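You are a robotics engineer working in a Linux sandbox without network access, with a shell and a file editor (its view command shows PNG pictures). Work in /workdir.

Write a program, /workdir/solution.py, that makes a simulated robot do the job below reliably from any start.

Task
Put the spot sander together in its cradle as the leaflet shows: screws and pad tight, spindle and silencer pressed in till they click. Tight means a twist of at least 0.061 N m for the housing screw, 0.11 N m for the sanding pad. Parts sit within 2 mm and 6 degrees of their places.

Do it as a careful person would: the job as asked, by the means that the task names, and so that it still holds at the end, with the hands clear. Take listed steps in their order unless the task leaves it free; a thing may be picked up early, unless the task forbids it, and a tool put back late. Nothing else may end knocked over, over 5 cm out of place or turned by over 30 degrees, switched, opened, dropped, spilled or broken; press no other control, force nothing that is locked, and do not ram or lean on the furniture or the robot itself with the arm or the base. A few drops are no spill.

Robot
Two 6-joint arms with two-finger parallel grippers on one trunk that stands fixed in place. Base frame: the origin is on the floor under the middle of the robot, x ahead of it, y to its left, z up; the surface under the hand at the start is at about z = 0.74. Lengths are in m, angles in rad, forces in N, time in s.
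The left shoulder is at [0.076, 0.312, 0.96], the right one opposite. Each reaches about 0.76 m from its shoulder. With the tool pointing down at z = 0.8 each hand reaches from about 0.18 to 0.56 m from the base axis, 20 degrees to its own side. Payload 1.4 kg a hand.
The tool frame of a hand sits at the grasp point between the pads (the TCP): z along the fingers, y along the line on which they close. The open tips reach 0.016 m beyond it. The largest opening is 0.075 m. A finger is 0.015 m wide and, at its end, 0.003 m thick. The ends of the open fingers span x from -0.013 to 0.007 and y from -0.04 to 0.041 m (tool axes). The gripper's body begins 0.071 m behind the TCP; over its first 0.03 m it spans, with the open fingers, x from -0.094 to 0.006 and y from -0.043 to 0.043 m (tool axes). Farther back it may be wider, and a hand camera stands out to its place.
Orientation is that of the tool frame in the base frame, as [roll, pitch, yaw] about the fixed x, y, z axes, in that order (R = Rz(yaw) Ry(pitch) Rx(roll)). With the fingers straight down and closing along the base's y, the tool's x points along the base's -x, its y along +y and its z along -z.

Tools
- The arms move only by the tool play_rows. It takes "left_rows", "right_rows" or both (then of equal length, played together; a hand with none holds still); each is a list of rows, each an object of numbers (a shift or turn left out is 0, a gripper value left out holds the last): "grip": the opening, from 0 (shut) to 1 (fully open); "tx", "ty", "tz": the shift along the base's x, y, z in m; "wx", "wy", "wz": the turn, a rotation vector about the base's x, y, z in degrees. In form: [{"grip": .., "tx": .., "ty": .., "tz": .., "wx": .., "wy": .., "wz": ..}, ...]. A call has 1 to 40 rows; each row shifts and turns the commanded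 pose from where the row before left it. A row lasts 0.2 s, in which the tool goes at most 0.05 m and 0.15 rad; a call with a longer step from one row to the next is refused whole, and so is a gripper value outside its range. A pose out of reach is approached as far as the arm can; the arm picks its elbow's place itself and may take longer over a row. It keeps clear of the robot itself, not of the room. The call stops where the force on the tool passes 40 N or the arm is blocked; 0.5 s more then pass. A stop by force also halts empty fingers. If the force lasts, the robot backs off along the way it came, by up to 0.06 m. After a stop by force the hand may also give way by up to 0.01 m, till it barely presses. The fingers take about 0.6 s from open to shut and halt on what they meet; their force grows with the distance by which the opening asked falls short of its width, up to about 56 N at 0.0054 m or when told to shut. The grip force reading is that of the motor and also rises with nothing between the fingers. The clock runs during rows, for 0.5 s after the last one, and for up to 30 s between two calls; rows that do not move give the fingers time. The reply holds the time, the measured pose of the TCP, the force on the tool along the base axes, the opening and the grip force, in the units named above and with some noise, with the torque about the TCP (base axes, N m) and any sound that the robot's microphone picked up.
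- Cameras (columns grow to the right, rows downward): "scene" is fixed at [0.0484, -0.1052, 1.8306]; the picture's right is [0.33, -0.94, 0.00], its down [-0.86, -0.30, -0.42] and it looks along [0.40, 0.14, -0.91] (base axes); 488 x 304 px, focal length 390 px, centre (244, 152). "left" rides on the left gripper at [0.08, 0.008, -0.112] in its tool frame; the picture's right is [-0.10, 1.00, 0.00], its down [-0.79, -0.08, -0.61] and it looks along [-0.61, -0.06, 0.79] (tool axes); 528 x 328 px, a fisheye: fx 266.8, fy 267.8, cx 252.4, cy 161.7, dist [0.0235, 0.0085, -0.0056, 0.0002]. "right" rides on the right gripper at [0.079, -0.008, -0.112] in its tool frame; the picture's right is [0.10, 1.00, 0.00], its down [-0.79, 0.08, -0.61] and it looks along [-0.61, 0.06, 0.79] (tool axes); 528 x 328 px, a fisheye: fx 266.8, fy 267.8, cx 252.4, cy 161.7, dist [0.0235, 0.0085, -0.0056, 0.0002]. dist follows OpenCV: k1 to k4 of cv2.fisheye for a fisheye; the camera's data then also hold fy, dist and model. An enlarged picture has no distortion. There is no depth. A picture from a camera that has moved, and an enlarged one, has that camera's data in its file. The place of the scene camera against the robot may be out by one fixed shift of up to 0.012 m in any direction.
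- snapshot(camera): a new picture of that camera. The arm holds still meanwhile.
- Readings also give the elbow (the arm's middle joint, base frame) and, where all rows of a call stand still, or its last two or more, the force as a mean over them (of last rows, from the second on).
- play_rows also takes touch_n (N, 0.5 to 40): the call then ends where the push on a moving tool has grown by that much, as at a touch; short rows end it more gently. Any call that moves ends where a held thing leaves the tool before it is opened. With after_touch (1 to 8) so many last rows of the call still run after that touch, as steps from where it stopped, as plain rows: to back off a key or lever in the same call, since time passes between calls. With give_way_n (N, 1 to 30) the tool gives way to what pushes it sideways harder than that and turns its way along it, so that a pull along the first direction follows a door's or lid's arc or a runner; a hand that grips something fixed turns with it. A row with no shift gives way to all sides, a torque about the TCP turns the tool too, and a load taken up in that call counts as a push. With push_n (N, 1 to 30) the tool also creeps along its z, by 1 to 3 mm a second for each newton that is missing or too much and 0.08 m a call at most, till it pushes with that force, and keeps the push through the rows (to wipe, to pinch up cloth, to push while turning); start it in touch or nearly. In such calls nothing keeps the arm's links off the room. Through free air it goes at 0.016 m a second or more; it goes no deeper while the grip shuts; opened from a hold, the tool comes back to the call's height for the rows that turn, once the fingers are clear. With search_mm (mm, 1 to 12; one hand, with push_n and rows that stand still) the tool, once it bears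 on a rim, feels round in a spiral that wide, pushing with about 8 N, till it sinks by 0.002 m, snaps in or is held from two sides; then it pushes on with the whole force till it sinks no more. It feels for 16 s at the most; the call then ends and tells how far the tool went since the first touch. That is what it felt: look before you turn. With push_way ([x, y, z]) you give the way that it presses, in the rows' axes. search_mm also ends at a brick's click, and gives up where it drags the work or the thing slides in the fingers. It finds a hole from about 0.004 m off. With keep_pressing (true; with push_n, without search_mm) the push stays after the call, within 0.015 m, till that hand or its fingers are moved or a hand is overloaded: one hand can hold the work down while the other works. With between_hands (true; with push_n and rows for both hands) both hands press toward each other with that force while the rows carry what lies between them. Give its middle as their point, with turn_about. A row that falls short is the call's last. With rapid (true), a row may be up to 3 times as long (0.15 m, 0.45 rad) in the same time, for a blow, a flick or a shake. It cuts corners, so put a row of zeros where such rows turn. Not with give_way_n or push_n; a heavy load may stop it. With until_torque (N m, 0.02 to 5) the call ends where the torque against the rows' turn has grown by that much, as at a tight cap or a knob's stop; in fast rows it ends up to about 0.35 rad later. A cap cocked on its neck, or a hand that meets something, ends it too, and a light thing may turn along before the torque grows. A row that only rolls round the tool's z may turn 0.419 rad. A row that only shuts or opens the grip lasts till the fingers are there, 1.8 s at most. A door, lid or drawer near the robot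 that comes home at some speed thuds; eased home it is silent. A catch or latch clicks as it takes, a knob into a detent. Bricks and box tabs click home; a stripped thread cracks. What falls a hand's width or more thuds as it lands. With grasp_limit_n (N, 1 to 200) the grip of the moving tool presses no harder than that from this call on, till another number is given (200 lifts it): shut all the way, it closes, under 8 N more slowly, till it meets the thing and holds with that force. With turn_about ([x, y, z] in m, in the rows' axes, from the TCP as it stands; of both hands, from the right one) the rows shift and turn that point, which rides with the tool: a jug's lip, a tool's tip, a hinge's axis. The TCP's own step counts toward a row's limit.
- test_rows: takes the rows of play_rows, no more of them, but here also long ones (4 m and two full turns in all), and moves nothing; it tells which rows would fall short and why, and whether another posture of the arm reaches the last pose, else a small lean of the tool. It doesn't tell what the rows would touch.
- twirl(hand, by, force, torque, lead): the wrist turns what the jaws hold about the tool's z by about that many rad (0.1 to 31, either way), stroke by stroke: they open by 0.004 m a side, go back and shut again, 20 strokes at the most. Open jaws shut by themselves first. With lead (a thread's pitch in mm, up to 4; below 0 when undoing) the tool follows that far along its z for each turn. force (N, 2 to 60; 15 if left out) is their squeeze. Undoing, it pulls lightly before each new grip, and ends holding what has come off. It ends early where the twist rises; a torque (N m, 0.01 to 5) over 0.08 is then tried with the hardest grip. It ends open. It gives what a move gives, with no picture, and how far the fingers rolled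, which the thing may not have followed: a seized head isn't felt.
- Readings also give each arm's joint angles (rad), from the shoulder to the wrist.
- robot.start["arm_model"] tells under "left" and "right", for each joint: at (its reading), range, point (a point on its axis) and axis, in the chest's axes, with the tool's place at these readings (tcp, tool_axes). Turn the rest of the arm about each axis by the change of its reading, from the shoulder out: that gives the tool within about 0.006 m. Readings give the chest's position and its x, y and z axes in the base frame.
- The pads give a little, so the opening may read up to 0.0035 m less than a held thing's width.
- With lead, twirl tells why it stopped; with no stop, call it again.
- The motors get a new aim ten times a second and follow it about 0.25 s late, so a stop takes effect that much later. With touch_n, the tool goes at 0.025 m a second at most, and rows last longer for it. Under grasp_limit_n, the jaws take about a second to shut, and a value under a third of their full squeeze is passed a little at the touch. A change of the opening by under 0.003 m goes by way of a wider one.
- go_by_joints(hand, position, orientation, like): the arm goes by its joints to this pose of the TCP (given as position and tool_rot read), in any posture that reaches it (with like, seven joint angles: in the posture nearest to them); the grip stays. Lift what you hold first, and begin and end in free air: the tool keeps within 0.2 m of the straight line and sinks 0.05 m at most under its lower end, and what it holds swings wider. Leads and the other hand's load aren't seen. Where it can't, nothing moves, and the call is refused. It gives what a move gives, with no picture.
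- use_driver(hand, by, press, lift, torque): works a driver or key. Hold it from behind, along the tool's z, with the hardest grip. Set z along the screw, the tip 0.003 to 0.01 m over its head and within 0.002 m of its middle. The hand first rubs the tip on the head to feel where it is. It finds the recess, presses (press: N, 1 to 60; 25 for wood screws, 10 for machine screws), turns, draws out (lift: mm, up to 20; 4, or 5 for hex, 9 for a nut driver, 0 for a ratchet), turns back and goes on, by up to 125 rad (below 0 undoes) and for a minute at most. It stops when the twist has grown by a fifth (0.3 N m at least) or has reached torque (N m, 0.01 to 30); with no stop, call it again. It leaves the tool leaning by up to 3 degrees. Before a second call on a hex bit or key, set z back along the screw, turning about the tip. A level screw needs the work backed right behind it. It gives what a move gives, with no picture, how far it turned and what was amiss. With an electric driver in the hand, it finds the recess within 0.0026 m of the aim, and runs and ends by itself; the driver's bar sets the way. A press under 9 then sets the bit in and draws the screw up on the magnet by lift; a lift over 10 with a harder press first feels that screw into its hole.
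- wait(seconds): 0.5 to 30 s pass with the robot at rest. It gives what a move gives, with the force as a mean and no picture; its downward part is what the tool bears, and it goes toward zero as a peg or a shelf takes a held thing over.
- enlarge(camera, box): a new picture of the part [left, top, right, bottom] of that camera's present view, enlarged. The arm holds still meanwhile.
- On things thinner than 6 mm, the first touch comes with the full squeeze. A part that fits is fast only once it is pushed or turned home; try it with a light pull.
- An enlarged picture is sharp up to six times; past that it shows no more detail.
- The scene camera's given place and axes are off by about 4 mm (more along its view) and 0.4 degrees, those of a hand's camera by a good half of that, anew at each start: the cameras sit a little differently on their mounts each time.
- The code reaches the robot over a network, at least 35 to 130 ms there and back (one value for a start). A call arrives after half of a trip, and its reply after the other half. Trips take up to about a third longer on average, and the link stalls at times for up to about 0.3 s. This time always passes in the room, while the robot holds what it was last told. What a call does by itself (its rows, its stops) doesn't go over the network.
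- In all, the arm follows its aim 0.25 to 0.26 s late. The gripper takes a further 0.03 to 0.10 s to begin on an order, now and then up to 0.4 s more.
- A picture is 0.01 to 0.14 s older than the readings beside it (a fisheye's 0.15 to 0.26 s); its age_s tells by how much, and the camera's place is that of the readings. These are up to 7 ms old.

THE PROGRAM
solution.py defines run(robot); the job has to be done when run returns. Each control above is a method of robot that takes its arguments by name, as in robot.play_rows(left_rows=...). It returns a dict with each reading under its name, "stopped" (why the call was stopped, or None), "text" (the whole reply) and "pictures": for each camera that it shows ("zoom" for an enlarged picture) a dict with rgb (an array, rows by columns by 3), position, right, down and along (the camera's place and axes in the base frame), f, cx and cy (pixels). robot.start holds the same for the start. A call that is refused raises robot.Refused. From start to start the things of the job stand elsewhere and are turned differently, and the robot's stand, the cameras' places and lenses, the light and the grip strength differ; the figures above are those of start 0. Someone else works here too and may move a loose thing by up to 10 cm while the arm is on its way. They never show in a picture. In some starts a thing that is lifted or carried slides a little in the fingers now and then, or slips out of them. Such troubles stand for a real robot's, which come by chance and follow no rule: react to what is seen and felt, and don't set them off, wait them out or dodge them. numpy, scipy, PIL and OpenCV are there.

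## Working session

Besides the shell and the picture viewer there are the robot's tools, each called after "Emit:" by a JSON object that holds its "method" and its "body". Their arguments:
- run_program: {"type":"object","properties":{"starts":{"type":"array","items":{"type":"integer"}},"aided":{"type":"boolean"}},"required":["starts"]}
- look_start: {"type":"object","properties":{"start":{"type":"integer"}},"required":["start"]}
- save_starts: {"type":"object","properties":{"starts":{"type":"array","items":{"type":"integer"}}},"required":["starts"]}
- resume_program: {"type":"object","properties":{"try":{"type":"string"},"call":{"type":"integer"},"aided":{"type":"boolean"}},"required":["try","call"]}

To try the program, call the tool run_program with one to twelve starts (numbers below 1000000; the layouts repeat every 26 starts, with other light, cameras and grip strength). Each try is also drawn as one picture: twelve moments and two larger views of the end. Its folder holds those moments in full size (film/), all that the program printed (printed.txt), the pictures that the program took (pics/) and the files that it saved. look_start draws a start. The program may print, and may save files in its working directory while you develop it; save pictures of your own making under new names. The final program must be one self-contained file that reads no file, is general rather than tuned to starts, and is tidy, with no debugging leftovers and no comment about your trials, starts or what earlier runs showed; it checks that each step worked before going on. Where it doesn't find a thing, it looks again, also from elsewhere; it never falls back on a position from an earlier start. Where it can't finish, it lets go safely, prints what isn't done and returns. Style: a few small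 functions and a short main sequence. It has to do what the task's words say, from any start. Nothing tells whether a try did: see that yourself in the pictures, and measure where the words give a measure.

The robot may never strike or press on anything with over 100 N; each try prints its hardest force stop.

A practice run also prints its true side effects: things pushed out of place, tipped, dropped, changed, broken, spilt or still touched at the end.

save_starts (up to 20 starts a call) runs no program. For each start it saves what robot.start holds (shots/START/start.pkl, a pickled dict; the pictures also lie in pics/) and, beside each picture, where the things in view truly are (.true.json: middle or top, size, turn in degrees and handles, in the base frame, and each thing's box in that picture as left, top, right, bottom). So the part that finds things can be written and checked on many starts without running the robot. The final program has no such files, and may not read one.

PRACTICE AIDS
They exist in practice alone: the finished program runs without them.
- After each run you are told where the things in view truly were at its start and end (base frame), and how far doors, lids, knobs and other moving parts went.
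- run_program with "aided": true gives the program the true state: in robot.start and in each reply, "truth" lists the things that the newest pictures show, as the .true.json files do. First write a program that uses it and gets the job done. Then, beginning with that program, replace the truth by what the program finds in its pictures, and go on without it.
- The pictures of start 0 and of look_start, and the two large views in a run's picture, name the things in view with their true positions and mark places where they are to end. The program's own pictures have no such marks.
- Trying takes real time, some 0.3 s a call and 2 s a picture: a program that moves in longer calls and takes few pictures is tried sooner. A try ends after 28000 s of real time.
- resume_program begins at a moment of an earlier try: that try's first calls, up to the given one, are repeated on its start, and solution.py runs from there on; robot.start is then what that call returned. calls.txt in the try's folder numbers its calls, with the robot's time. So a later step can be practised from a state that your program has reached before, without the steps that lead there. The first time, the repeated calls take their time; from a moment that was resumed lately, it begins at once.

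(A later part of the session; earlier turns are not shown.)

```bash
cd /workdir && for s in 12 14 15; do echo "=== $s"; grep -E "stroke|TRUE housing screw|heard|crack|result" runs/020_start$s/log.txt | awk '/stroke right|stroke left/{f=1} f' | cut -c1-200 | sed -e "s/{'until_torque': \([0-9.]*\)}/ut\1/" -e 's/\[ *-\?[0-9]*\. .*\]$//' | awk '/result/{r=$0;next} /TRUE/{print "   z",substr(r,index(r,"[")),$(NF-1);next} {print substr($0,1,130)}' | head -50; done
```

```text
=== 12
92    stroke right 160 lean 36.0 from 111.37
   z [-0.0 -0.0 4.5 0.1 -0.5 0.0] -71.0
98    stroke 20 {'rapid': True} [0.6 0.1 1.3 -0.1 -0.2 -0.1] w 7.3 7.3 F 37.2 turned -156 off [-0.39  0.25 -1.42] [-0.02 -0.04 -0.
104    stroke 20 {'rapid': True} [1.3 0.1 1.7 0.3 -0.3 -0.1] w 7.0 7.0 F 31.7 turned -156 off [-0.49  0.21 -1.71] [-0.07  0.04  0.
   z [-0.1 -0.0 3.9 0.1 -0.4 -0.0] -22.0
111    stroke 20 {'rapid': True} [0.3 0.5 0.6 0.1 -0.0 0.1] w 7.0 7.0 F 36.0 turned -156 off [-0.11 -0.04 -1.33] [-0.07 -0.05  0. 
117    stroke 20 {'rapid': True} [0.5 -0.6 0.2 -0.2 -0.1 -0.1] w 7.0 7.0 F 41.3 turned -155 off [-0.65  1.13 -1.28] [-0.01 -0.07  
   z [-0.1 -0.0 3.4 0.1 -0.5 -0.0] 29.0
124    stroke 20 {'rapid': True} [0.6 -0.1 0.2 0.3 -0.1 0.1] w 6.7 6.7 F 34.2 turned -156 off [-1.04  1.13 -1.16] [0.01 0.   0.  ]
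130    stroke 20 {'rapid': True} [-1.9 -0.2 -0.2 -0.1 0.1 -0.2] w 7.3 7.3 F 36.6 turned -156 off [-0.46  0.14 -0.58] [-0.04 -0.04 
   z [-0.1 -0.0 2.8 -0.1 -0.7 0.0] 76.0
137    stroke 20 {'rapid': True} [-1.8 0.0 1.8 0.2 0.3 0.3] w 7.0 7.0 F 18.8 turned -156 off [-0.71  0.7   0.42] [-0.05 -0.05  0. 
143    stroke 20 {'rapid': True} [-0.3 -0.1 0.6 -0.0 0.1 -0.3] w 7.0 7.0 F 37.3 turned -155 off [-1.17  1.38  0.65] [-0.08  0.03 -
   z [-0.1 -0.0 2.1 -0.2 -0.6 -0.0] 128.0
151    stroke 20 {'rapid': True} [-0.7 0.5 1.0 0.1 0.2 0.3] w 6.7 6.5 F 35.8 turned -155 off [-0.27  0.67  1.06] [-0.04  0.02 -0.0
158    stroke 20 {'rapid': True} [1.4 -0.2 0.9 -0.2 -0.5 -0.1] w 6.2 6.2 F 22.0 turned -155 off [-1.64  1.82  1.64] [ 0.01 -0.03 -
   z [-0.1 -0.0 1.4 -0.4 -0.5 -0.0] 167.0
167    stroke 20 {'rapid': True} [0.7 -1.1 2.1 0.1 -0.2 -0.2] w 6.5 6.2 F 28.8 turned -155 off [-0.77  0.66  1.98] [ 0.06 -0.03  0
   z [-0.1 -0.0 1.1 -0.2 -0.1 -0.0] -12.0
175    stroke 20 {'rapid': True} [0.2 0.7 1.5 -0.4 -0.0 -0.1] w 6.2 6.2 F 26.2 turned -155 off [-0.81  1.1   2.87] [-0.02 -0.01 -0
   z [-0.2 -0.0 0.4 0.1 -0.5 -0.0] 167.0
183    stroke 45 ut0.08 [1.0 -0.6 1.1 0.1 0.0 0.2] w 5.9 5.9 F 50.8 turned -141 off [-2.18  2.65  2.89] [-0.15  0.07  0.03] [ 0.12
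   z [-0.2 -0.0 0.2 -0.2 -0.5 -0.0] 3.0
192    stroke 45 ut0.08 [-1.0 0.3 0.1 0.2 0.4 -0.0] w 5.9 5.9 F 47.9 turned -105 off [1.08 1.46 2.58] [ 0.08 -0.06  0.01] [ 0.09  
   z [-0.1 -0.0 0.0 -0.3 -0.1 -0.0] -83.0
201    stroke 56 ut0.12 [-0.1 -0.6 0.3 -0.3 -0.3 0.0] w 0.0 0.0 F 40.5 turned -156 off [ 8.09 -8.07  3.39] [-0.04 -0.02  0.01] [-0
   z [-0.1 -0.0 -0.1 -0.2 -0.0 -0.0] -78.0
210    stroke 56 ut0.12 [-0.0 -1.1 0.2 -0.4 -0.2 -0.2] w 0.0 0.0 F 40.5 turned -156 off [ 7.24 -7.46  3.49] [-0.06 -0.01 -0.03] [ 
   z [-0.1 0.0 -0.1 -0.4 -0.1 -0.0] -78.0
218    stroke 56 ut0.12 [-1.1 -0.2 -0.3 -0.0 0.2 0.1] w 6.2 5.9 F 51.8 turned -62 off [1.23 1.12 2.86] 
   z [-0.1 0.0 -0.0 -0.3 -0.1 -0.0] -152.0
227    stroke 56 ut0.2 [0.8 2.3 0.7 0.9 0.4 -0.1] w 6.2 6.2 F 52.4 turned -68 off [2.15 1.8  2.64] [-0.05  0.06  0.05] [ 0.05 -0.0
   z [-0.1 0.1 -0.1 -0.4 -0.2 -0.0] 137.0
235    stroke 56 ut0.3 [1.6 0.1 0.9 -0.1 -0.6 0.2] w 5.9 0.0 F 39.9 turned -24 off [ 5.47 -1.59  2.63] [-0.03 -0.06 -0.02] 
   z [-0.1 0.1 -0.1 -0.2 -0.2 -0.0] 134.0
244    stroke 56 ut1 [-0.1 0.5 0.7 0.2 0.3 -0.1] w 5.9 0.0 F 40.6 turned -28 off [ 6.28 -3.22  1.83] [ 0.08 -0.02 -0.07] [-0.02 -0
   z [-0.1 0.1 -0.0 -0.2 -0.1 -0.0] 134.0
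252    stroke 56 ut1 [-0.9 0.5 0.3 -0.4 -0.1 -0.0] w 6.2 0.0 F 40.7 turned -31 off [ 4.78 -2.9   2.56] [-0.08  0.03 -0.02] [-0.01 
   z [-0.1 0.1 -0.1 -0.3 -0.2 -0.0] 135.0
=== 14
106    stroke right 184 lean 30.0 from 120.07
   z [-0.0 -0.0 4.3 -0.3 -0.8 -0.0] -65.0
111    stroke 20 ut0.08 [0.8 0.1 -0.1 0.3 0.1 -0.1] w 7.5 7.3 F 23.1 turned -180 off [ 0.02 -0.74 -2.31] [-0.03  0.03  0.01] 
117    stroke 20 ut0.08 [-0.2 -0.5 -1.0 0.0 0.1 -0.3] w 7.1 7.1 F 45.7 turned -179 off [-0.31 -0.94 -2.13] 
   z [-0.0 0.0 3.8 -0.5 -0.4 -0.0] -65.0
124    stroke 20 ut0.08 [-0.0 -0.0 0.0 -0.0 -0.1 0.3] w 7.5 7.5 F 17.9 turned 180 off [ 0.14 -1.52 -1.75] [-0.04  0.03 -0.04] [ 0.
130    stroke 20 ut0.08 [0.1 -0.6 0.6 -0.1 0.0 0.0] w 7.1 7.0 F 46.7 turned -180 off [-0.3  -0.12 -1.6 ] [-0.04 -0.04  0.02] [0.05
   z [-0.1 0.0 3.2 -0.5 -0.9 0.0] -68.0
137    stroke 20 ut0.08 [0.4 -0.4 -0.2 0.1 -0.3 -0.2] w 7.5 7.5 F 19.5 turned -179 off [-1.09  0.65 -0.89] [-0.05  0.03 -0.02] [0.
143    stroke 20 ut0.08 [-0.9 0.3 -0.4 -0.1 0.3 0.0] w 7.5 7.5 F 16.0 turned -179 off [ 0.67 -1.5  -0.56] [-0.05  0.01 -0.03] [-0.
   z [-0.0 0.1 2.6 -0.7 -0.3 0.0] -74.0
150    stroke 20 ut0.08 [-0.4 0.6 1.1 0.1 0.2 0.1] w 7.0 7.0 F 46.6 turned -180 off [ 0.57 -1.49  0.11] [-0.04 -0.01 -0.03] [0.04 
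156    stroke 20 ut0.08 [1.0 0.5 0.2 0.3 -0.5 -0.2] w 7.1 7.1 F 20.9 turned -180 off [ 0.49 -1.58 -0.21] [-0.07  0.05 -0.02] [ 0.0
   z [-0.0 0.1 1.9 -0.8 -0.0 -0.0] -79.0
164    stroke 20 ut0.08 [0.6 -0.3 0.6 -0.3 0.0 -0.0] w 6.8 6.6 F 46.8 turned -180 off [-0.02 -0.    0.61] [-0.07  0.04  0.  ] [ 0.
171    stroke 20 ut0.08 [0.3 0.1 0.4 0.2 -0.1 0.0] w 6.8 6.6 F 24.4 turned -180 off [-0.39 -0.84  0.96] [-0.06  0.05  0.04] [ 0.01
   z [-0.0 0.1 1.0 -0.7 -0.4 -0.0] -88.0
179    stroke 20 ut0.08 [0.2 0.4 1.0 -0.2 0.1 0.0] w 6.6 6.5 F 25.0 turned -179 off [ 0.31 -1.01  2.11] [-0.07  0.05  0.03] [-0.02
   z [-0.0 0.1 0.5 -0.6 -0.5 -0.0] 91.0
188    stroke 15 ut0.08 [0.1 0.4 1.0 0.1 -0.2 0.2] w 6.5 6.5 F 27.5 turned -179 off [ 0.75 -1.14  3.09] [-0.08  0.04  0.01] [0.02 
   z [-0.0 0.1 0.1 -0.6 -0.4 -0.0] -84.0
197    stroke 15 ut0.08 [0.8 0.3 0.9 0.2 -0.2 0.3] w 6.8 7.0 F 14.8 turned -179 off [ 2.66 -4.27  3.49] [-0.02 -0.02  0.04] [-0.02
   z [-0.0 0.1 -0.0 -0.7 -0.5 -0.0] -92.0
205    stroke 15 ut0.08 [0.1 -0.0 0.6 0.2 0.0 -0.2] w 6.1 6.1 F 45.1 turned -17 off [ 0.58 -1.61  2.89] [-0.06  0.07  0.02] [ 0.04
   z [-0.0 0.1 -0.2 -0.5 -0.4 -0.0] -106.0
213    stroke 25 ut0.08 [0.5 0.8 0.8 -0.0 -0.1 0.0] w 7.0 6.5 F 31.9 turned -20 off [ 0.81 -0.13  3.24] [-0.07 -0.01  0.01] [ 0.01
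   z [-0.0 0.2 -0.2 -0.7 -0.5 -0.0] -105.0
221    stroke 35 ut0.1 [-1.2 -1.3 0.5 -0.4 0.1 0.3] w 6.6 6.1 F 45.0 turned -24 off [ 0.36 -0.72  3.35] [-0.02  0.02  0.  ] 
   z [-0.0 0.2 -0.2 -0.8 -0.6 -0.0] -112.0
229    stroke 56 ut0.15 [1.7 0.1 0.8 0.0 -0.2 0.1] w 6.8 0.0 F 43.3 turned -96 off [ 0.56 -1.72  7.66] [-0.08  0.07 -0.01] [-0.02 
   z [-0.0 0.2 -0.3 -0.7 -0.5 -0.0] -151.0
238    stroke 56 ut0.3 [-1.1 1.6 0.8 0.3 0.1 0.1] w 6.6 0.0 F 44.4 turned -165 off [ 9.2  -7.53  4.06] [-0.05  0.06  0.02] [-0.05 
   z [-0.0 0.2 -0.2 -0.8 -0.5 -0.0] 141.0
247    stroke 56 ut1 [-1.1 0.0 0.6 -0.1 -0.4 -0.2] w 6.5 6.6 F 57.8 turned -179 off [ 2.75 -4.17  3.41] [ 0.03 -0.02 -0.01] [-0.03
   z [-0.0 0.2 -0.2 -0.7 -0.6 -0.0] 141.0
   z [0.1 0.1 4.7 -0.7 0.1 -0.0] 142.0
   z [0.1 0.1 4.7 -0.7 0.1 -0.0] -110.0
=== 15
100    stroke right 196 lean 30.0 from 123.88
   z [-0.1 -0.0 4.2 -0.4 -1.1 0.0] -55.0
105    stroke 20 {'rapid': True} [-0.1 -0.1 0.1 -0.0 0.2 -0.2] w 7.3 7.3 F 34.5 turned 168 off [-0.42 -0.64 -1.69] [-0.01 -0.02  0
111    stroke 20 {'rapid': True} [0.4 0.9 1.0 0.2 0.0 -0.0] w 7.3 7.3 F 29.3 turned 168 off [-0.21 -1.23 -1.67] [-0.06  0.05 -0.02
   z [-0.1 -0.0 3.6 -0.8 -0.8 0.0] -79.0
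118    stroke 20 {'rapid': True} [0.1 -0.2 0.3 -0.1 -0.2 0.0] w 6.9 6.9 F 31.4 turned 168 off [-0.41 -0.02 -1.  ] [-0.05  0.04  0.
124    stroke 20 {'rapid': True} [0.2 -0.4 -0.0 0.1 -0.1 -0.1] w 6.9 6.9 F 28.6 turned 168 off [-0.49 -0.08 -0.86] [ 0.03 -0.03  0
   z [-0.1 -0.0 2.9 -0.7 -1.0 0.0] -102.0
131    stroke 20 {'rapid': True} [-0.4 -0.2 -0.4 0.1 0.1 -0.1] w 7.3 6.9 F 34.4 turned 169 off [ 0.19 -0.39 -0.25] [ 0.01  0.03 -0
137    stroke 20 {'rapid': True} [0.0 0.9 -0.6 -0.2 0.3 0.2] w 7.3 7.3 F 33.2 turned 168 off [ 0.29 -0.78 -0.55] [-0.03  0.02 -0.0
   z [-0.1 0.0 2.3 -1.0 -0.3 0.0] -114.0
145    stroke 20 {'rapid': True} [0.9 -0.3 1.3 0.1 -0.3 -0.2] w 7.3 7.3 F 33.5 turned 169 off [-0.35  0.45  0.68] [-0.05  0.03  0.
152    stroke 20 {'rapid': True} [-0.1 0.8 0.7 0.0 -0.1 0.1] w 7.3 6.9 F 40.2 turned 168 off [ 0.04 -0.57  0.4 ] 
   z [-0.1 0.0 1.3 -0.7 -0.5 0.0] -141.0
160    stroke 20 {'rapid': True} [-0.8 0.4 0.5 -0.0 -0.1 0.3] w 6.9 6.9 F 34.5 turned 169 off [ 0.09 -0.96  1.76] [-0.09  0.08  0.
   z [-0.1 0.0 0.8 -0.9 -0.5 0.0] 27.0
168    stroke 20 {'rapid': True} [0.0 -0.6 0.7 -0.2 -0.1 -0.2] w 6.9 6.9 F 18.4 turned 169 off [-0.02 -0.33  2.11] [-0.03 -0.03  0
   z [-0.1 0.1 0.5 -0.9 -0.2 -0.0] -159.0
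177    stroke 45 ut0.08 [-0.3 -0.2 0.2 0.2 0.2 0.1] w 6.9 6.6 F 41.5 turned 169 off [ 1.04 -0.8   2.46] [-0.03  0.09 -0.04] 
   z [-0.1 0.1 -0.0 -0.9 -0.5 -0.0] 12.0
185    stroke 45 ut0.08 [1.4 -0.2 0.0 -0.1 -0.2 -0.1] w 5.9 5.9 F 48.3 turned -102 off [-1.2  -0.91  3.6 ] [-0.08  0.07 -0.06] [ 0
   z [-0.1 0.1 -0.3 -0.9 -0.5 -0.0] -68.0
193    stroke 45 ut0.08 [0.3 0.6 0.1 0.1 -0.2 0.6] w 6.9 6.9 F 43.9 turned -9 off [-0.27 -1.21  2.92] [-0.1   0.12  0.03] [0.02 0.
   z [-0.1 0.1 -0.3 -0.9 -0.5 -0.0] -77.0
201    stroke 56 ut0.12 [0.6 0.2 0.4 0.1 0.1 -0.1] w 6.3 6.3 F 50.8 turned -8 off [ 0.8  -1.87  2.65] [-0.01  0.06  0.02] 
   z [-0.1 0.1 -0.4 -0.9 -0.6 -0.0] -88.0
209    stroke 56 ut0.2 [0.9 -0.1 0.9 0.1 -0.1 -0.3] w 6.3 6.3 F 50.4 turned -14 off [ 1.16 -1.53  3.3 ] [-0.07  0.03  0.01] [ 0.05
   z [-0.1 0.1 -0.3 -1.0 -0.6 -0.0] -96.0
217    stroke 56 ut0.3 [-1.5 -0.4 0.8 -0.0 0.1 -0.6] w 6.6 6.3 F 51.1 turned -90 off [-0.2  -0.33  4.32] [-0.01  0.03 -0.04] 
   z [-0.1 0.2 -0.3 -0.9 -0.5 -0.0] -110.0
226    stroke 56 ut1 [-1.1 -0.4 0.1 -0.2 0.2 0.1] w 6.9 0.0 F 37.3 turned 169 off [-1.27  3.55  6.48] [-0.09  0.08 -0.01] 
   z [-0.1 0.2 -0.5 -0.9 -0.6 -0.0] -143.0
235    stroke 56 ut1 [1.3 0.6 -0.2 0.0 -0.0 0.5] w 6.3 6.6 F 50.8 turned 169 off [ 2.53 -3.41  3.62] [0.04 0.01 0.02] [0.04 0.04 0
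   z [-0.1 0.2 -0.3 -1.0 -0.6 -0.0] -145.0
   z [0.0 0.1 4.8 -0.7 0.0 -0.0] -144.0
   z [0.0 0.1 4.8 -0.7 0.0 -0.0] -100.0
```

```bash
cd /workdir && ls runs/020_start12 | grep -v "^o0" ; cat runs/020_start12/printed.txt | tail -5; grep -h heard runs/020_*/log.txt | cut -c1-100 | sort | uniq -c; cat src/e_arm.py
```

```text
calls.txt
data.pkl
film
film.png
log.txt
pics
printed.txt
s_0018_setup.pkl
s_0036_bronze.pkl
s_0057_housing.pkl
s_0092_screw.pkl
solution.py
      1 214   ! heard: snap


# ---------------------------------------------------------------- an arm and where its hand truly is

class Trouble(Exception):
    """A step did not work."""


class Calibration:
    """A Kalman filter for the errors of an arm's readings.

    Its state: for each joint an offset, a passing error, a gain, a sag and a backlash; then the place of
    the base in the bench frame and a turn of the camera on its mount.
    """
    PASSING = np.array([1.5, 1.5, 2.5, 4, 2.5, 4]) * 1e-3
    USUAL = np.array([0, 0.9, 1.5, 0.6, 0, 0])
    BACKLASH = np.array([2.9, 1.5, 1.8, 2, 2, 2.4]) * 1e-3
    FRICTION = np.array([3.5, 6, 4, 3, 2, 3]) * 1e-3

    def __init__(self, hand, base):
        self.hand, self.lash, self.drag = hand, np.zeros(6), np.zeros(6)
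        self.x = np.r_[np.zeros(12), np.zeros(12), -self.BACKLASH, base, np.zeros(3)]
        self.P = np.diag(np.r_[[0.05] * 6, self.PASSING, [0.012] * 6, 0, [0.05] * 4, 0, [0.0007] * 6,
                               0.008, 0.008, 0.004, [0.004] * 3] ** 2)

    @property
    def base(self):
        return self.x[30:33]

    def terms(self, q, lash):
        return np.ones(6), np.ones(6), q - self.USUAL, levers(q), self.lash if lash is None else lash

    def true_joints(self, q, lash=None):
        return q + sum(term * x for term, x in zip(self.terms(q, lash), self.x[:30].reshape(5, 6)))

    def true_pose(self, q):
        return shifted(forward(self.hand, self.true_joints(q)), self.base)

    def read_joints(self, T, lash=None):
        """What the joints read with the tool truly at T."""
        true = q = joints(self.hand, shifted(T, -self.base))
        for _ in range(3):
            q = q + true - self.true_joints(q, lash)
        return q

    def follow(self, change):
        """Takes a change of the joints' aims through their friction and their backlash."""
        pull = self.drag + change
        self.drag = np.clip(pull, -self.FRICTION, self.FRICTION)
        self.lash = np.clip(self.lash + (pull - self.drag) / self.BACKLASH, -1, 1)

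    def moved(self, change):
        keep = np.ones(len(self.x))
        keep[6:12] = np.exp(-np.linalg.norm(change) / 0.4 - 0.02)
        self.x, self.P = self.x * keep, self.P * np.outer(keep, keep)
        self.P[6:12, 6:12] += np.diag((1 - keep[6:12] ** 2) * self.PASSING ** 2)

    def effect(self, q, camera, p):
        """How each state shifts and turns what the camera places at p."""
        _, points, axes = linkage(self.hand, self.true_joints(q))
        about_joints = np.vstack([np.cross(axes, p - points - self.base).T, axes.T])
        about_camera = np.vstack([np.cross(camera[:3, :3].T, p - camera[:3, 3]).T, camera[:3, :3]])
        return np.hstack([*(about_joints * term for term in self.terms(q, None)), np.eye(6, 3), about_camera])

    def correct(self, q, camera, seen, known, cov):
        """Learns from a fit of a thing whose pose is known to cov, and returns the thing's likeliest pose."""
        H = self.effect(q, camera, seen.T[:3, 3])
        miss = gap(seen.T, known)
        rough = doubt(*(0.1 + 0.06 * np.linalg.norm(miss.reshape(2, 3), axis=1) / (MM, DEG)))
        weight = np.linalg.inv(H @ self.P @ H.T + 2 * seen.cov + rough + cov)
        gain = self.P @ H.T @ weight
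        self.x, self.P = self.x + gain @ miss, self.P - gain @ H @ self.P
        return nudged(known, -cov @ weight @ miss)


def fisheye_pixel(picture, d):
    off_axis = np.hypot(d[0], d[1])
    a = np.arctan2(off_axis, d[2])
    r = a * np.polyval([*picture['dist'][::-1], 1], a * a) / max(off_axis, 1e-9)
    return np.array([picture['cx'] + picture['f'] * r * d[0], picture['cy'] + picture['fy'] * r * d[1]])


class Arm:
    """An arm. It comes to every exact place from above and with each joint from the same side, so that
    friction and backlash always leave about the same lead between a joint's aim and its reading."""
    SIDES = np.array([-1, 1, 1, -1, -1, -1])
    ASIDE = np.array([14, 12, 14, 4, 11, 13]) * 1e-3
    STIFFNESS = np.array([80, 80, 80, 10, 10, 10])

    def __init__(self, robot, hand, base):
        self.robot, self.hand, self.model = robot, hand, Calibration(hand, base)
        self.q, self.held, self.in_hand, self.heard = None, None, None, ''
        self.lead = self.SIDES * np.array([4.5, 6, 3, 3, 2, 3]) * 1e-3
        self.take(robot.start)
        self.aim = forward(hand, self.q)
        self.lens = self.mount = inv(self.aim) @ camera_pose(robot.start['pictures'][hand])
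        self.optics = {k: robot.start['pictures'][hand][k] for k in ('f', 'fy', 'cx', 'cy', 'dist')}

    def read(self, T):
        q = joints(self.hand, T)
        if self.q is not None:
            self.model.moved(q - self.q)
        self.q, self.pinned = q, None

    def take(self, reply):
        h = self.hand
        self.read(pose(reply[h + '_position'], Rotation.from_euler('xyz', reply[h + '_tool_rot']).as_matrix()))
        self.width = reply[h + '_grip_width']
        self.heard += ' '.join(line for line in reply.get('text', '').splitlines() if line.startswith('heard'))
        return reply

    @property
    def T(self):
        return self.pinned if self.pinned is not None else self.model.true_pose(self.q)

    @property
    def camera(self):
        return self.T @ self.lens @ pose(R=rot(self.model.x[33:]))

    def slack(self, T):
        q = self.model.read_joints(T)
        return np.minimum(slack(q), slack(self.model.true_joints(q)))

    def bearing(self, p):
        """The direction in which the arm reaches out to p."""
        out = p - self.model.base - SHOULDER[self.hand]
        return np.arctan2(out[1], out[0])

    def play(self, aims, width=None, **options):
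        """Plays a row for each commanded pose."""
        for first in range(0, len(aims), 40):
            rows = []
            for aim in aims[first:first + 40]:
                d = gap(self.aim, aim)
                shift, turn = d[:3].round(4), (d[3:] / DEG).round(1)
                before, self.aim = self.aim, nudged(self.aim, np.r_[shift, turn * DEG])
                self.model.follow(joints(self.hand, self.aim) - joints(self.hand, before))
                rows.append(dict(zip(('tx', 'ty', 'tz', 'wx', 'wy', 'wz'), np.r_[shift, turn].tolist())))
                if width is not None:
                    rows[-1]['grip'] = float(np.clip(width / WIDEST, 0, 1))
            reply = self.take(self.robot.play_rows(**{self.hand + '_rows': rows}, **options))
            if reply['stopped']:
                self.aim = forward(self.hand, self.q)
                break
        return reply

    def grip(self, width, **options):
        return self.play([self.aim], width, **options)

    def strain(self, q, force):
        """How far the joints' aims must lead for the fingertips to bear on something with that force."""
        T, points, axes = linkage(self.hand, self.model.true_joints(q))
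        return np.cross(axes, carry(T, [0, 0, 0.013]) - points) @ force / self.STIFFNESS

    def aim_for(self, T):
        q = self.model.read_joints(T, self.SIDES)
        return q + self.lead + self.strain(q, UP * (self.held.weight if self.held else 0))

    def move(self, aims, step=0.04, **options):
        """Goes through these joint aims, in rows at most a step long."""
        aims = [joints(self.hand, self.aim), *aims]
        return self.play([T for a, b in zip(aims, aims[1:]) for T in sweep(self.hand, a, b, step)], **options)

    def go(self, *poses, **options):
        return self.move([self.aim_for(T) for T in (*poses, poses[-1])], **options)

    def press(self, q, force):
        """Bears down with that force at the place where these joint aims would hold the tool."""
        return self.move([q + self.strain(q, -force * UP)] * 2, 0.005)

    def wiggle(self, size):
        """Circles with the wrist about the present aim, outward and in again."""
        q, turns = joints(self.hand, self.aim), np.arange(1, 24) * np.pi / 4
        self.move([q + size * np.sin(a / 6) ** 0.5 * np.array([0, 0, 0, np.cos(a), np.sin(a), np.sin(a / 1.5)]) for a in turns] + [q])

    def shove(self, by, step):
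        """Moves the present aim so that a free tool would shift by that much."""
        self.move([joints(self.hand, self.aim) + self.aim_for(shifted(self.T, by)) - self.aim_for(self.T)] * 2, step)

    def drop(self, T, high=0.01, fine=False):
        """Joint aims that come down to T from that much higher. In a fine drop the shoulder does not turn."""
        aims = [self.aim_for(shifted(T, up * UP)) for up in (high, 6.6 * MM, 3.3 * MM, 0, 0)]
        return [aims[0] - self.SIDES * self.ASIDE * (np.arange(6) >= fine)] * 2 + aims

    def change_for(self, T, fine=False):
        """The change of the joints that takes the tool to T; a fine one leaves the shoulder's turn to the wrist."""
        change = self.model.read_joints(T) - self.model.read_joints(self.T)
        if not fine:
            return change
        _, points, axes = linkage(self.hand, self.q)
        tip = carry(forward(self.hand, self.q) @ self.in_hand, [0, 0, 0])
        J = np.vstack([np.cross(axes, tip - points).T / (0.1 * MM), axes.T / (0.5 * DEG)])
        return np.r_[0, np.linalg.lstsq(J[:, 1:], J @ change, rcond=None)[0]]

    def settle(self, T, high, within=1.5 * MM, tries=5):
        """Drops to T until the readings agree."""
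        for k in range(tries):
            aims = self.drop(T, high)
            self.move(aims[2:3] * (k > 0) + aims, 0.02)
            miss = gap(self.T, T)
            self.lead += np.clip(self.change_for(T), -0.012, 0.012) * (0.5 if k else 0.7)
            if max(np.hypot(*miss[:2]), abs(miss[2])) < within:
                return

    def body(self):
        """The hand's shapes, each with its pose."""
        return [(shape, self.T @ at) for shape, at in fingers(self.width) + [(PALM, np.eye(4))]]

    def limbs(self):
        """The whole arm as obstacles to the other."""
        _, points, _ = linkage(self.hand, self.model.true_joints(self.q))
        line = [a + (b - a) * k for a, b in ((points[2], points[3]), (points[3], points[4])) for k in (0, 0.25, 0.5, 0.75)]
        return self.body() + [(CAMERA, self.T)] + [(LINK, pose(p + self.model.base)) for p in line]

    def look(self, p, radius):
        """An enlarged picture of the ball of that radius around p."""
        d = carry(inv(self.camera), p)
        half = np.clip(self.optics['f'] * radius / np.linalg.norm(d), 30, 150)
        middle = np.clip(fisheye_pixel(self.optics, d), half, np.array([528, 328]) - half)
        picture = self.robot.enlarge(camera=self.hand, box=np.r_[middle - half, middle + half].tolist())['pictures']['zoom']
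        self.read(camera_pose(picture) @ inv(self.mount))
        view = View(picture, self.camera)
        view.blockers = [(shape, T, 1.2 * MM) for shape, T in self.body()]
        return view

    def learn(self, view, seen, known, cov=np.zeros((6, 6))):
        """Corrects the arm's errors, and the view's pose, by a fit in that view."""
        before, self.pinned = self.camera, None
        T = self.model.correct(self.q, view.T, seen, known, cov)
        view.shift(self.camera @ inv(before))
        return T

    def pin(self, view, T):
        """Takes the view's exact pose, and with it the tool's until the arm moves."""
        change = T @ inv(view.T)
        self.pinned = change @ self.T
        view.shift(change)

    def find_fingers(self):
        """Places the camera against the open fingers."""
        view = self.look(carry(self.T, [0, 0, -0.003]), 0.058)
        view.T, view.blockers, group = self.mount, [], fingers(self.width)
        found = search(view, group, np.eye(4), doubt(5, 0.2), 0.009)
        if found.match > 0.6:
            self.lens = inv(found.T) @ self.mount
        return found.match > 0.6


WIDEST = 0.075


def sweep(hand, a, b, step):
    """Tool poses along the straight way between two sets of joint angles, at most a step apart."""
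    count = 1
    while True:
        poses = [forward(hand, a + (b - a) * k / count) for k in range(count + 1)]
        gaps = np.array([gap(A, B) for A, B in zip(poses, poses[1:])])
        most = max(np.linalg.norm(gaps[:, :3], axis=1).max() / step, np.linalg.norm(gaps[:, 3:], axis=1).max() / 0.14)
        if most <= 1:
            return poses[1:]
        count = int(count * most) + 1
```

```bash
cd /workdir && cat src/h_hands.py src/i_steps.py
```

```text
# ---------------------------------------------------------------- picking up and setting down

def best_grasp(bench, part, onward=True):
    """The arm and the grasp that suit where the part is, and onward also where it goes."""
    eases = [bench.pick_ease(arm, part) for arm in bench.arms]
    if onward:
        eases = [both(ease, bench.goal_ease(arm, part)) if ease.max() > -np.inf else ease for arm, ease in zip(bench.arms, eases)]
    k, i, j = np.unravel_index(np.argmax(eases), np.shape(eases))
    return bench.arms[k], part.grasps[i, j], np.max(eases)


def pick(bench, arm, part, grasp):
    bench.park(bench.other(arm))
    bench.travel(arm, shifted(part.T @ grasp, hover(part) * UP), min(part.hold.width + OPENING + 0.003, WIDEST))
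    before = part.T
    if not bench.locate(arm, part, 0.012):
        raise Trouble(f'the {part.name} is not where it was')
    log('   located', fmt(gap(before, part.T)))
    T = part.T @ grasp
    arm.settle(T, max(hover(part) - 0.014, 0.01))
    arm.grip(0, grasp_limit_n=part.hold.force)
    if abs(arm.width - part.hold.width + 1.5 * MM) > 2.5 * MM:
        raise Trouble(f'the fingers missed the {part.name}')
    arm.held, arm.in_hand = part, squared(part, inv(arm.T) @ part.T)
    log('   width', arm.width * 1e3, 'in hand err', fmt(gap(inv(grasp), arm.in_hand)))
    rise = 0.015 + (part.rack.thing.shape.high[2] - part.T[2, 3] if part.rack else 0)
    part.rack = None
    arm.go(*climb(arm, arm.T, arm.T[2, 3] + rise), step=0.012)
    before = arm.in_hand
    log('   held', see_held(bench, arm).match, fmt(gap(before, arm.in_hand)))


def squared(part, in_hand):
    """A part's pose in the tool frame once the pads have centred it and set it square."""
    R = rot(np.cross(in_hand[:3, 2], unit(in_hand[:3, 2] * [1, 0, 1]))) @ in_hand[:3, :3]
    if part.shape is VANE:
        R = rot(np.cross(R[:, 1], [0, np.sign(R[1, 1]), 0])) @ R
    grip = part.hold.low * UP
    return pose(carry(in_hand, grip) * [1, 0, 1] - R @ grip, R)


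def see_held(bench, arm, view=None):
    """Measures how the part sits in the fingers. It may have slid down, or turned between the pads."""
    part, T = arm.held, arm.T @ arm.in_hand
    view = view or bench.look(arm, carry(T, part.shape.middle), part.shape.radius + 0.008, part)
    closing, axis = arm.T[:3, 1], T[:3, 2]
    cov = doubt((0.3, 0.3, 0.5 if part.shape is SCREW else 1.5), 0.4)
    cov[3:, 3:] += (1.5 * DEG) ** 2 * (np.outer(closing, closing) + np.outer(axis, axis) * (part.shape is not VANE))
    to_foot = np.eye(6)
    to_foot[:3, 3:] = np.cross(axis * part.hold.low, np.eye(3)).T
    found = search(view, part.group, T, to_foot @ cov @ to_foot.T, 0.004, enough=0.6)
    if found.match > 0.45:
        arm.in_hand = inv(arm.T) @ found.T
    return found


def let_go(bench, arm):
    """Opens the fingers a little and draws them up, clear of the part."""
    part = arm.held
    arm.held = None
    arm.go(arm.T)
    arm.grip(min(part.hold.width + 0.006, WIDEST))
    arm.go(*climb(arm, arm.T, arm.T[2, 3] + hover(part) + 0.01), step=0.01)


def better_place(bench, arm):
    """A free place on the table for the held part, from where a hand can take it on to its seat."""
    part, obstacles = arm.held, bench.obstacles()
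    own = pose(part.place[2, 3] * UP, part.place[:3, :3])
    own = shifted(own, -carry(own, part.shape.middle) * [1, 1, 0])
    spots = np.array([flat(x, y) for x in np.arange(-0.19, 0.13, 0.02) for y in np.arange(-0.4, 0.41, 0.02)])
    ring = np.array([(*polar(part.shape.radius * k, a), 0.01, 0) for a in range(0, 360, 30) for k in (0.5, 1)])
    room = clearance(spots, ring, obstacles, 0.035)
    chosen = []
    for k in np.argsort(-room + 0.02 * np.abs(spots[:, 1, 3])):
        if room[k] > 0.012 and all(np.linalg.norm(spots[k, :2, 3] - T[:2, 3]) > 0.045 for T in chosen):
            chosen.append(spots[k])
    places = np.array([T @ flat(yaw=a * DEG) @ own for T in chosen[:24] for a in range(0, 360, 12)])
    ease = hold_ease(arm, places @ inv(arm.in_hand), part.hold.width, 0.03, obstacles)
    places, ease = places[ease > -np.inf], ease[ease > -np.inf]
    if not len(places):
        return part.place
    onward = np.full(len(places), -9.0)
    for other in bench.arms:
        goal = bench.goal_ease(other, part)
        if goal.max() > -np.inf:
            able = goal > goal.max() - 0.8
            onward = np.maximum(onward, both(reach_ease(other, places[:, None] @ part.grasps[able], 0.03), goal[able]).max(1))
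    best = []
    for k in np.argsort(-both(ease, onward))[:30:3]:
        part.place = places[k]
        best.append((both(ease[k], max(best_grasp(bench, part)[2], -9)), k))
        if best[-1][0] > 0.6:
            break
    log('   better place', best, fp(places[max(best)[1]]))
    return places[max(best)[1]]


def set_down(bench, arm, place):
    part = arm.held
    T = place @ inv(arm.in_hand)
    bench.travel(arm, shifted(T, 0.02 * UP))
    arm.go(shifted(T, -0.005 * UP), step=0.004)
    part.place = shifted(place, (arm.T[:3, 3] - T[:3, 3]) * [1, 1, 0])
    let_go(bench, arm)


def choose_twin(bench, first, second):
    """Of two loose parts that are alike, lets the first be the one that is easier to take to its seat."""
    ease = best_grasp(bench, first)[2]
    first.place, second.place = second.place, first.place
    if best_grasp(bench, first)[2] < ease:
        first.place, second.place = second.place, first.place


def fetch(bench, part):
    """Takes a part with a hold that suits its seat, if need be by way of another place; returns the arm."""
    for relays in range(4):
        arm, grasp, ease = best_grasp(bench, part)
        log('#####', part.name, arm.hand, 'ease', ease, 'lean', lean_of(grasp))
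        direct = ease > (-0.3 if relays == 0 and not part.rack else -9)
        if not direct:
            arm, grasp, ease = best_grasp(bench, part, onward=False)
        if ease == -np.inf:
            break
        pick(bench, arm, part, grasp)
        if direct:
            return arm
        set_down(bench, arm, better_place(bench, arm))
    raise Trouble(f'no hand can take the {part.name} to its seat')


# ---------------------------------------------------------------- putting a part in

def choose_seat(bench, arm, poses):
    """Of the poses on its mate that are as good as each other, gives the held part the one that suits the hold."""
    part = arm.held
    ease = bench.seat_ease(arm, part, part.seat.mate.T @ poses @ inv(arm.in_hand))
    part.seat = part.seat._replace(pose=poses[ease.argmax()])
    return ease.max()


def see_both(bench, arm):
    """Looks at the held part and at its mate in one picture; returns the nudge that would take the part home."""
    part, mate = arm.held, arm.held.seat.mate
    T = arm.T @ arm.in_hand
    low, high = np.array([*part.goal[:2, 3] * 0.7, max(part.goal[2, 3] - 0.03, 0.02)]), carry(T, part.shape.high * UP)
    view = bench.sight(arm, (low + high) / 2, max(0.058, np.linalg.norm(high - low) * 0.55))
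    found = bench.refit(view, mate, bench.sander(), mate.play)
    if found.match > 0.4:
        mate.sits = level(inv(mate.seat.mate.T) @ found.T, mate.sits[2, 3])
    view.blockers = [b for b in view.blockers if b[0] is not part.shape] + [(t.shape, t.T, 0.3 * MM) for t in bench.sander()]
    see_held(bench, arm, view)
    return gap(arm.T @ arm.in_hand, part.goal)


def outward(arm):
    """The level directions away from the shoulder and across."""
    a = arm.model.true_joints(arm.q)[0]
    return np.array([[np.cos(a), np.sin(a), 0], [-np.sin(a), np.cos(a), 0]])


def over_seat(arm, height, aside=(0, 0)):
    """The tool's pose with the held part that high over its goal, and that far outward and across."""
    return shifted(arm.held.goal, height * UP + aside @ outward(arm)) @ inv(arm.in_hand)


def align(bench, arm, aside, fine):
    """Brings the held part over its seat, and leaves in the arm's lead what it took to get it there."""
    height = arm.held.seat.depth + 5 * MM
    for k in range(7):
        aims = arm.drop(over_seat(arm, height, aside), fine=fine)
        arm.move(aims, 0.02)
        see_both(bench, arm)
        T = over_seat(arm, height, aside)
        miss = gap(arm.T @ arm.in_hand, T @ arm.in_hand)
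        out, across = outward(arm) @ miss[:3]
        log('   miss out %.2f across %.2f z %.1f' % (out / MM, across / MM, miss[2] / MM), miss[3:] / DEG, fine, (arm.lead * 1e3).round())
        coarse, fine = not fine, abs(arm.change_for(T)[0]) < 0.006
        done = fine and abs(across) < 0.35 * MM and abs(out) < 1.2 * MM and abs(miss[2]) < 2.5 * MM and np.abs(miss[3:]).max() < 1.7 * DEG
        aim = aims[-1] + arm.change_for(T, fine) * (0.8 if coarse else 0.6) * ([0, 1, 1, 1, 0, 0] if done else 1)
        if coarse and fine:
            aim[0] = arm.q[0]
        arm.lead += aim - arm.aim_for(T)
        if done:
            break


LANDINGS = np.array([(-1, 0.2), (-2, 0.2), (-1, 0), (0, 0.2), (-2.5, 0.6), (-1.5, -0.3), (-0.5, 0.9), (-1.5, -0.6)]) * MM


def feel_in(bench, arm):
    """Lowers the held part until it has entered its seat, and tells how high over its goal it then is.

    A part pressed on a rim slides most easily outward, so it lands a little inward and is swept across the mouth.
    """
    depth = arm.held.seat.depth
    for k, aside in enumerate(LANDINGS):
        align(bench, arm, aside, k > 0)
        arm.go(*[over_seat(arm, depth - down * MM, aside) for down in range(-4, 6)])
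        for nudge in range(3):
            miss = see_both(bench, arm)
            (out, across), inside = outward(arm) @ miss[:3], depth + miss[2]
            log('   down', nudge, 'out %.2f across %.2f' % (out / MM, across / MM), 'in by %.1f' % (inside / MM), miss[3:] / DEG)
            if inside > min(1.8 * MM, depth / 2) and np.hypot(out, across) < 1.1 * MM + 0.15 * inside:
                return -miss[2]
            if nudge == 2 or abs(across) > 1.2 * MM or out < -1.6 * MM:
                break
            if nudge == 0 and (out > 0.3 * MM or inside < -0.3 * MM):
                arm.shove((min(inside, 0) - 2 * MM) * UP + (out + 3 * MM) * (out > 0) * outward(arm)[0], 0.001)
            else:
                arm.wiggle(0.03)
    raise Trouble(f'the {arm.held.name} does not go in')


def slide_home(bench, arm, height):
    """Lowers a part that has entered its seat to where it is let go."""
    depth, stop = arm.held.seat.depth, arm.held.seat.stop
    near = 0.7 * MM
    for extra in np.array([3, 3, 6, 6, 9, 9, 0]) * MM:
        if height < stop + near:
            return
        if near > 0.7 * MM:
            arm.wiggle(0.025)
        arm.go(*[over_seat(arm, h) for h in np.arange(height - 0.012, stop, -0.012)], over_seat(arm, stop - extra), step=0.004)
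        miss = see_both(bench, arm)
        log('   home', extra / MM, 'out %.2f across %.2f' % tuple(outward(arm) @ miss[:3] / MM), 'height %.1f' % (-miss[2] / MM), miss[3:] / DEG)
        height, near = -miss[2], np.clip((depth - stop) / 3, 1.6 * MM, 3 * MM)
    raise Trouble(f'the {arm.held.name} sticks')


def check_seat(bench, arm, part):
    """Looks at a part that has been let go in its seat; returns the nudge from its goal to where it is."""
    view = bench.sight(arm, (carry(part.T, part.shape.high * UP) + [0, 0, 0.03]) / 2, 0.07)
    found = bench.refit(view, part, bench.sander(), doubt((0.5, 0.5, 3), (2, 2, 4)), 0.004)
    log('   result', found.match, found.count, fmt(gap(part.goal, found.T)))
    return found.match, gap(part.goal, found.T), found.T


def click_home(bench, arm):
    """Presses the held part down, ever harder, until it clicks."""
    q = arm.aim_for(over_seat(arm, 0))
    for force in range(4, 34, 4):
        if 'snap' in arm.heard or 'click' in arm.heard:
            arm.move([q], 0.015)
            log('   clicked', fmt(see_both(bench, arm)))
            return
        arm.press(q, force)
        log('   force', force, fmt(gap(arm.held.goal, arm.T @ arm.in_hand)))
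    arm.move([q], 0.015)
    raise Trouble(f'the {arm.held.name} does not click')


def put_in(bench, arm):
    part, lead = arm.held, arm.lead.copy()
    poses = np.array([slot @ flat(yaw=a) for slot in bench.slots for a in (0, np.pi)]) if part in bench.vanes else part.seats()
    ease = choose_seat(bench, arm, poses)
    log('   seat ease', ease, 'heading', head_of(over_seat(arm, 0)), 'lean', lean_of(over_seat(arm, 0)))
    bench.travel(arm, over_seat(arm, part.seat.depth + 0.018))
    see_both(bench, arm)
    arm.heard = ''
    slide_home(bench, arm, feel_in(bench, arm))
    if part in bench.vanes:
        turn_rotor(bench, arm)
        arm.shove(3.5 * MM * unit((bench.rotor.T[:3, 3] - part.goal[:3, 3]) * [1, 1, 0]), 0.002)
    if part.seat.fast == 'click':
        click_home(bench, arm)
    part.sits = shifted(part.seat.pose, part.seat.stop * (part.seat.fast == 'thread') * UP)
    let_go(bench, arm)
    arm.lead = lead
    match, off, T = check_seat(bench, arm, part)
    if match > 0.45:
        part.sits = level(inv(part.seat.mate.T) @ T, part.seat.pose[2, 3] + (off[2] if part.seat.fast else 0))


# ---------------------------------------------------------------- vanes, presses and threads

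def turn_rotor(bench, arm):
    """With a vane half in its slot, turns the rotor so that another slot is within reach, or last to its own place."""
    vane, rotor = arm.held, bench.rotor
    bench.slots = [slot for slot in bench.slots if np.linalg.norm(gap(slot, vane.seat.pose)[:3]) > 5 * MM]
    axis, off = rotor.T[:3, 3], yaw_of(rotor.T) - yaw_of(rotor.goal)

    def worth(turn):
        poses = [rotor.T @ slot @ flat(yaw=a) for slot in bench.slots for a in (0, np.pi)]
        ease = bench.seat_ease(arm, vane, turned(np.array([vane.goal, *poses]), axis, turn) @ inv(arm.in_hand))
        onward = ease[1:].max() if poses else -9 * abs(wrap(off + turn, rotor.period))
        return min(ease[0], 0.2) + min(onward, 0.2) - 0.3 * abs(turn)
    target = off + max(-wrap(off, 36 * DEG) + np.array([-36, 0, 36]) * DEG, key=worth)
    for _ in range(4):
        turn = wrap(target - yaw_of(rotor.T) + yaw_of(rotor.goal))
        log('   rotor off', wrap(yaw_of(rotor.T) - yaw_of(rotor.goal)) / DEG, 'turn', turn / DEG, fp(rotor.T))
        if abs(turn) < (5 if bench.slots else 2) * DEG:
            return
        T = over_seat(arm, vane.seat.stop)
        arm.go(*[turned(T, axis, a) for a in np.linspace(0, turn + 5 * DEG * np.sign(turn), 10)], turned(T, axis, turn))
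        rotor.sits = rotor.sits @ flat(yaw=turn)
        log('   after turn', fmt(see_both(bench, arm)))


def longest_stroke(bench, part):
    """The arm that can turn a part farthest at one hold, and the tool's poses for that in the part's frame, clockwise."""
    best = []
    for arm in bench.arms:
        tools = part.goal @ part.grasps
        able = hold_ease(arm, tools, part.hold.width, part.seat.stop + 0.012, bench.obstacles(part), part.goal[2, 3] + part.hold.low + 3 * MM) > -0.6
        for row, grasps in zip(able, part.grasps):
            for first in np.nonzero(row & ~np.roll(row, 1))[0]:
                count = np.argmin(np.roll(row, -first))
                best.append((count, arm, np.roll(grasps, -first, 0)[:count][::-1]))
    return max(best, key=lambda way: way[0])[1:]


def screw_in(bench, part, force, strokes, plan=()):
    arm, stroke = longest_stroke(bench, part)
    log('   stroke', arm.hand, len(stroke) * 4, 'lean', lean_of(stroke[0]), 'from', head_of(part.goal @ stroke[0]))
    bench.park(bench.other(arm))
    width = min(part.hold.width + 0.008, WIDEST)
    bench.travel(arm, shifted(part.T @ stroke[0], 0.015 * UP), width)
    plan, options, last = list(plan), {}, 1
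    for k in range(strokes):
        height = part.T[2, 3] - part.goal[2, 3]
        if k % 3 == 0 or height < 1.5 * MM:
            match, off, T = check_seat(bench, arm, part)
            truths(bench, part.name, 'spindle')
            if match > 0.45:
                part.sits = level(inv(part.seat.mate.T) @ T, part.seat.pose[2, 3] + off[2])
            height = part.T[2, 3] - part.goal[2, 3]
            if height < 0.9 * MM or options or (k > 5 and last - height < 0.05 * MM):
                if not plan:
                    break
                force, torque = plan.pop(0)
                options = dict(until_torque=torque)
            last = height
        poses = shifted(level(part.T, part.T[2, 3]), max(1.9 * MM - height, 0) * UP) @ stroke
        arm.settle(poses[0], 0.012, 2 * MM, 2)
        miss = gap(poses[0], arm.T)
        arm.grip(0, grasp_limit_n=force)
        held = arm.width
        reply = arm.go(*shifted(poses[[*range(0, len(poses) - 1, 1 if options else 2), -1]], -0.003 * (height > 3 * MM) * UP), **options)
        r2 = arm.play([arm.aim] * 4) if options else reply
        log('   stroke', k, force, options, fmt(miss), 'w %.1f' % (held * 1e3), 'end', fmt(gap(poses[-1], arm.T)), np.array(reply[arm.hand + '_ft_torque']),
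            np.array(r2[arm.hand + '_ft_torque']))
        arm.grip(width)
        done = np.argmin([np.linalg.norm(gap(T, arm.T)[3:]) for T in poses])
        arm.play([forward(arm.hand, arm.aim_for(T)) for T in shifted(poses[[*range(done, 0, -4), 0]], 0.012 * UP)], rapid=True)
```

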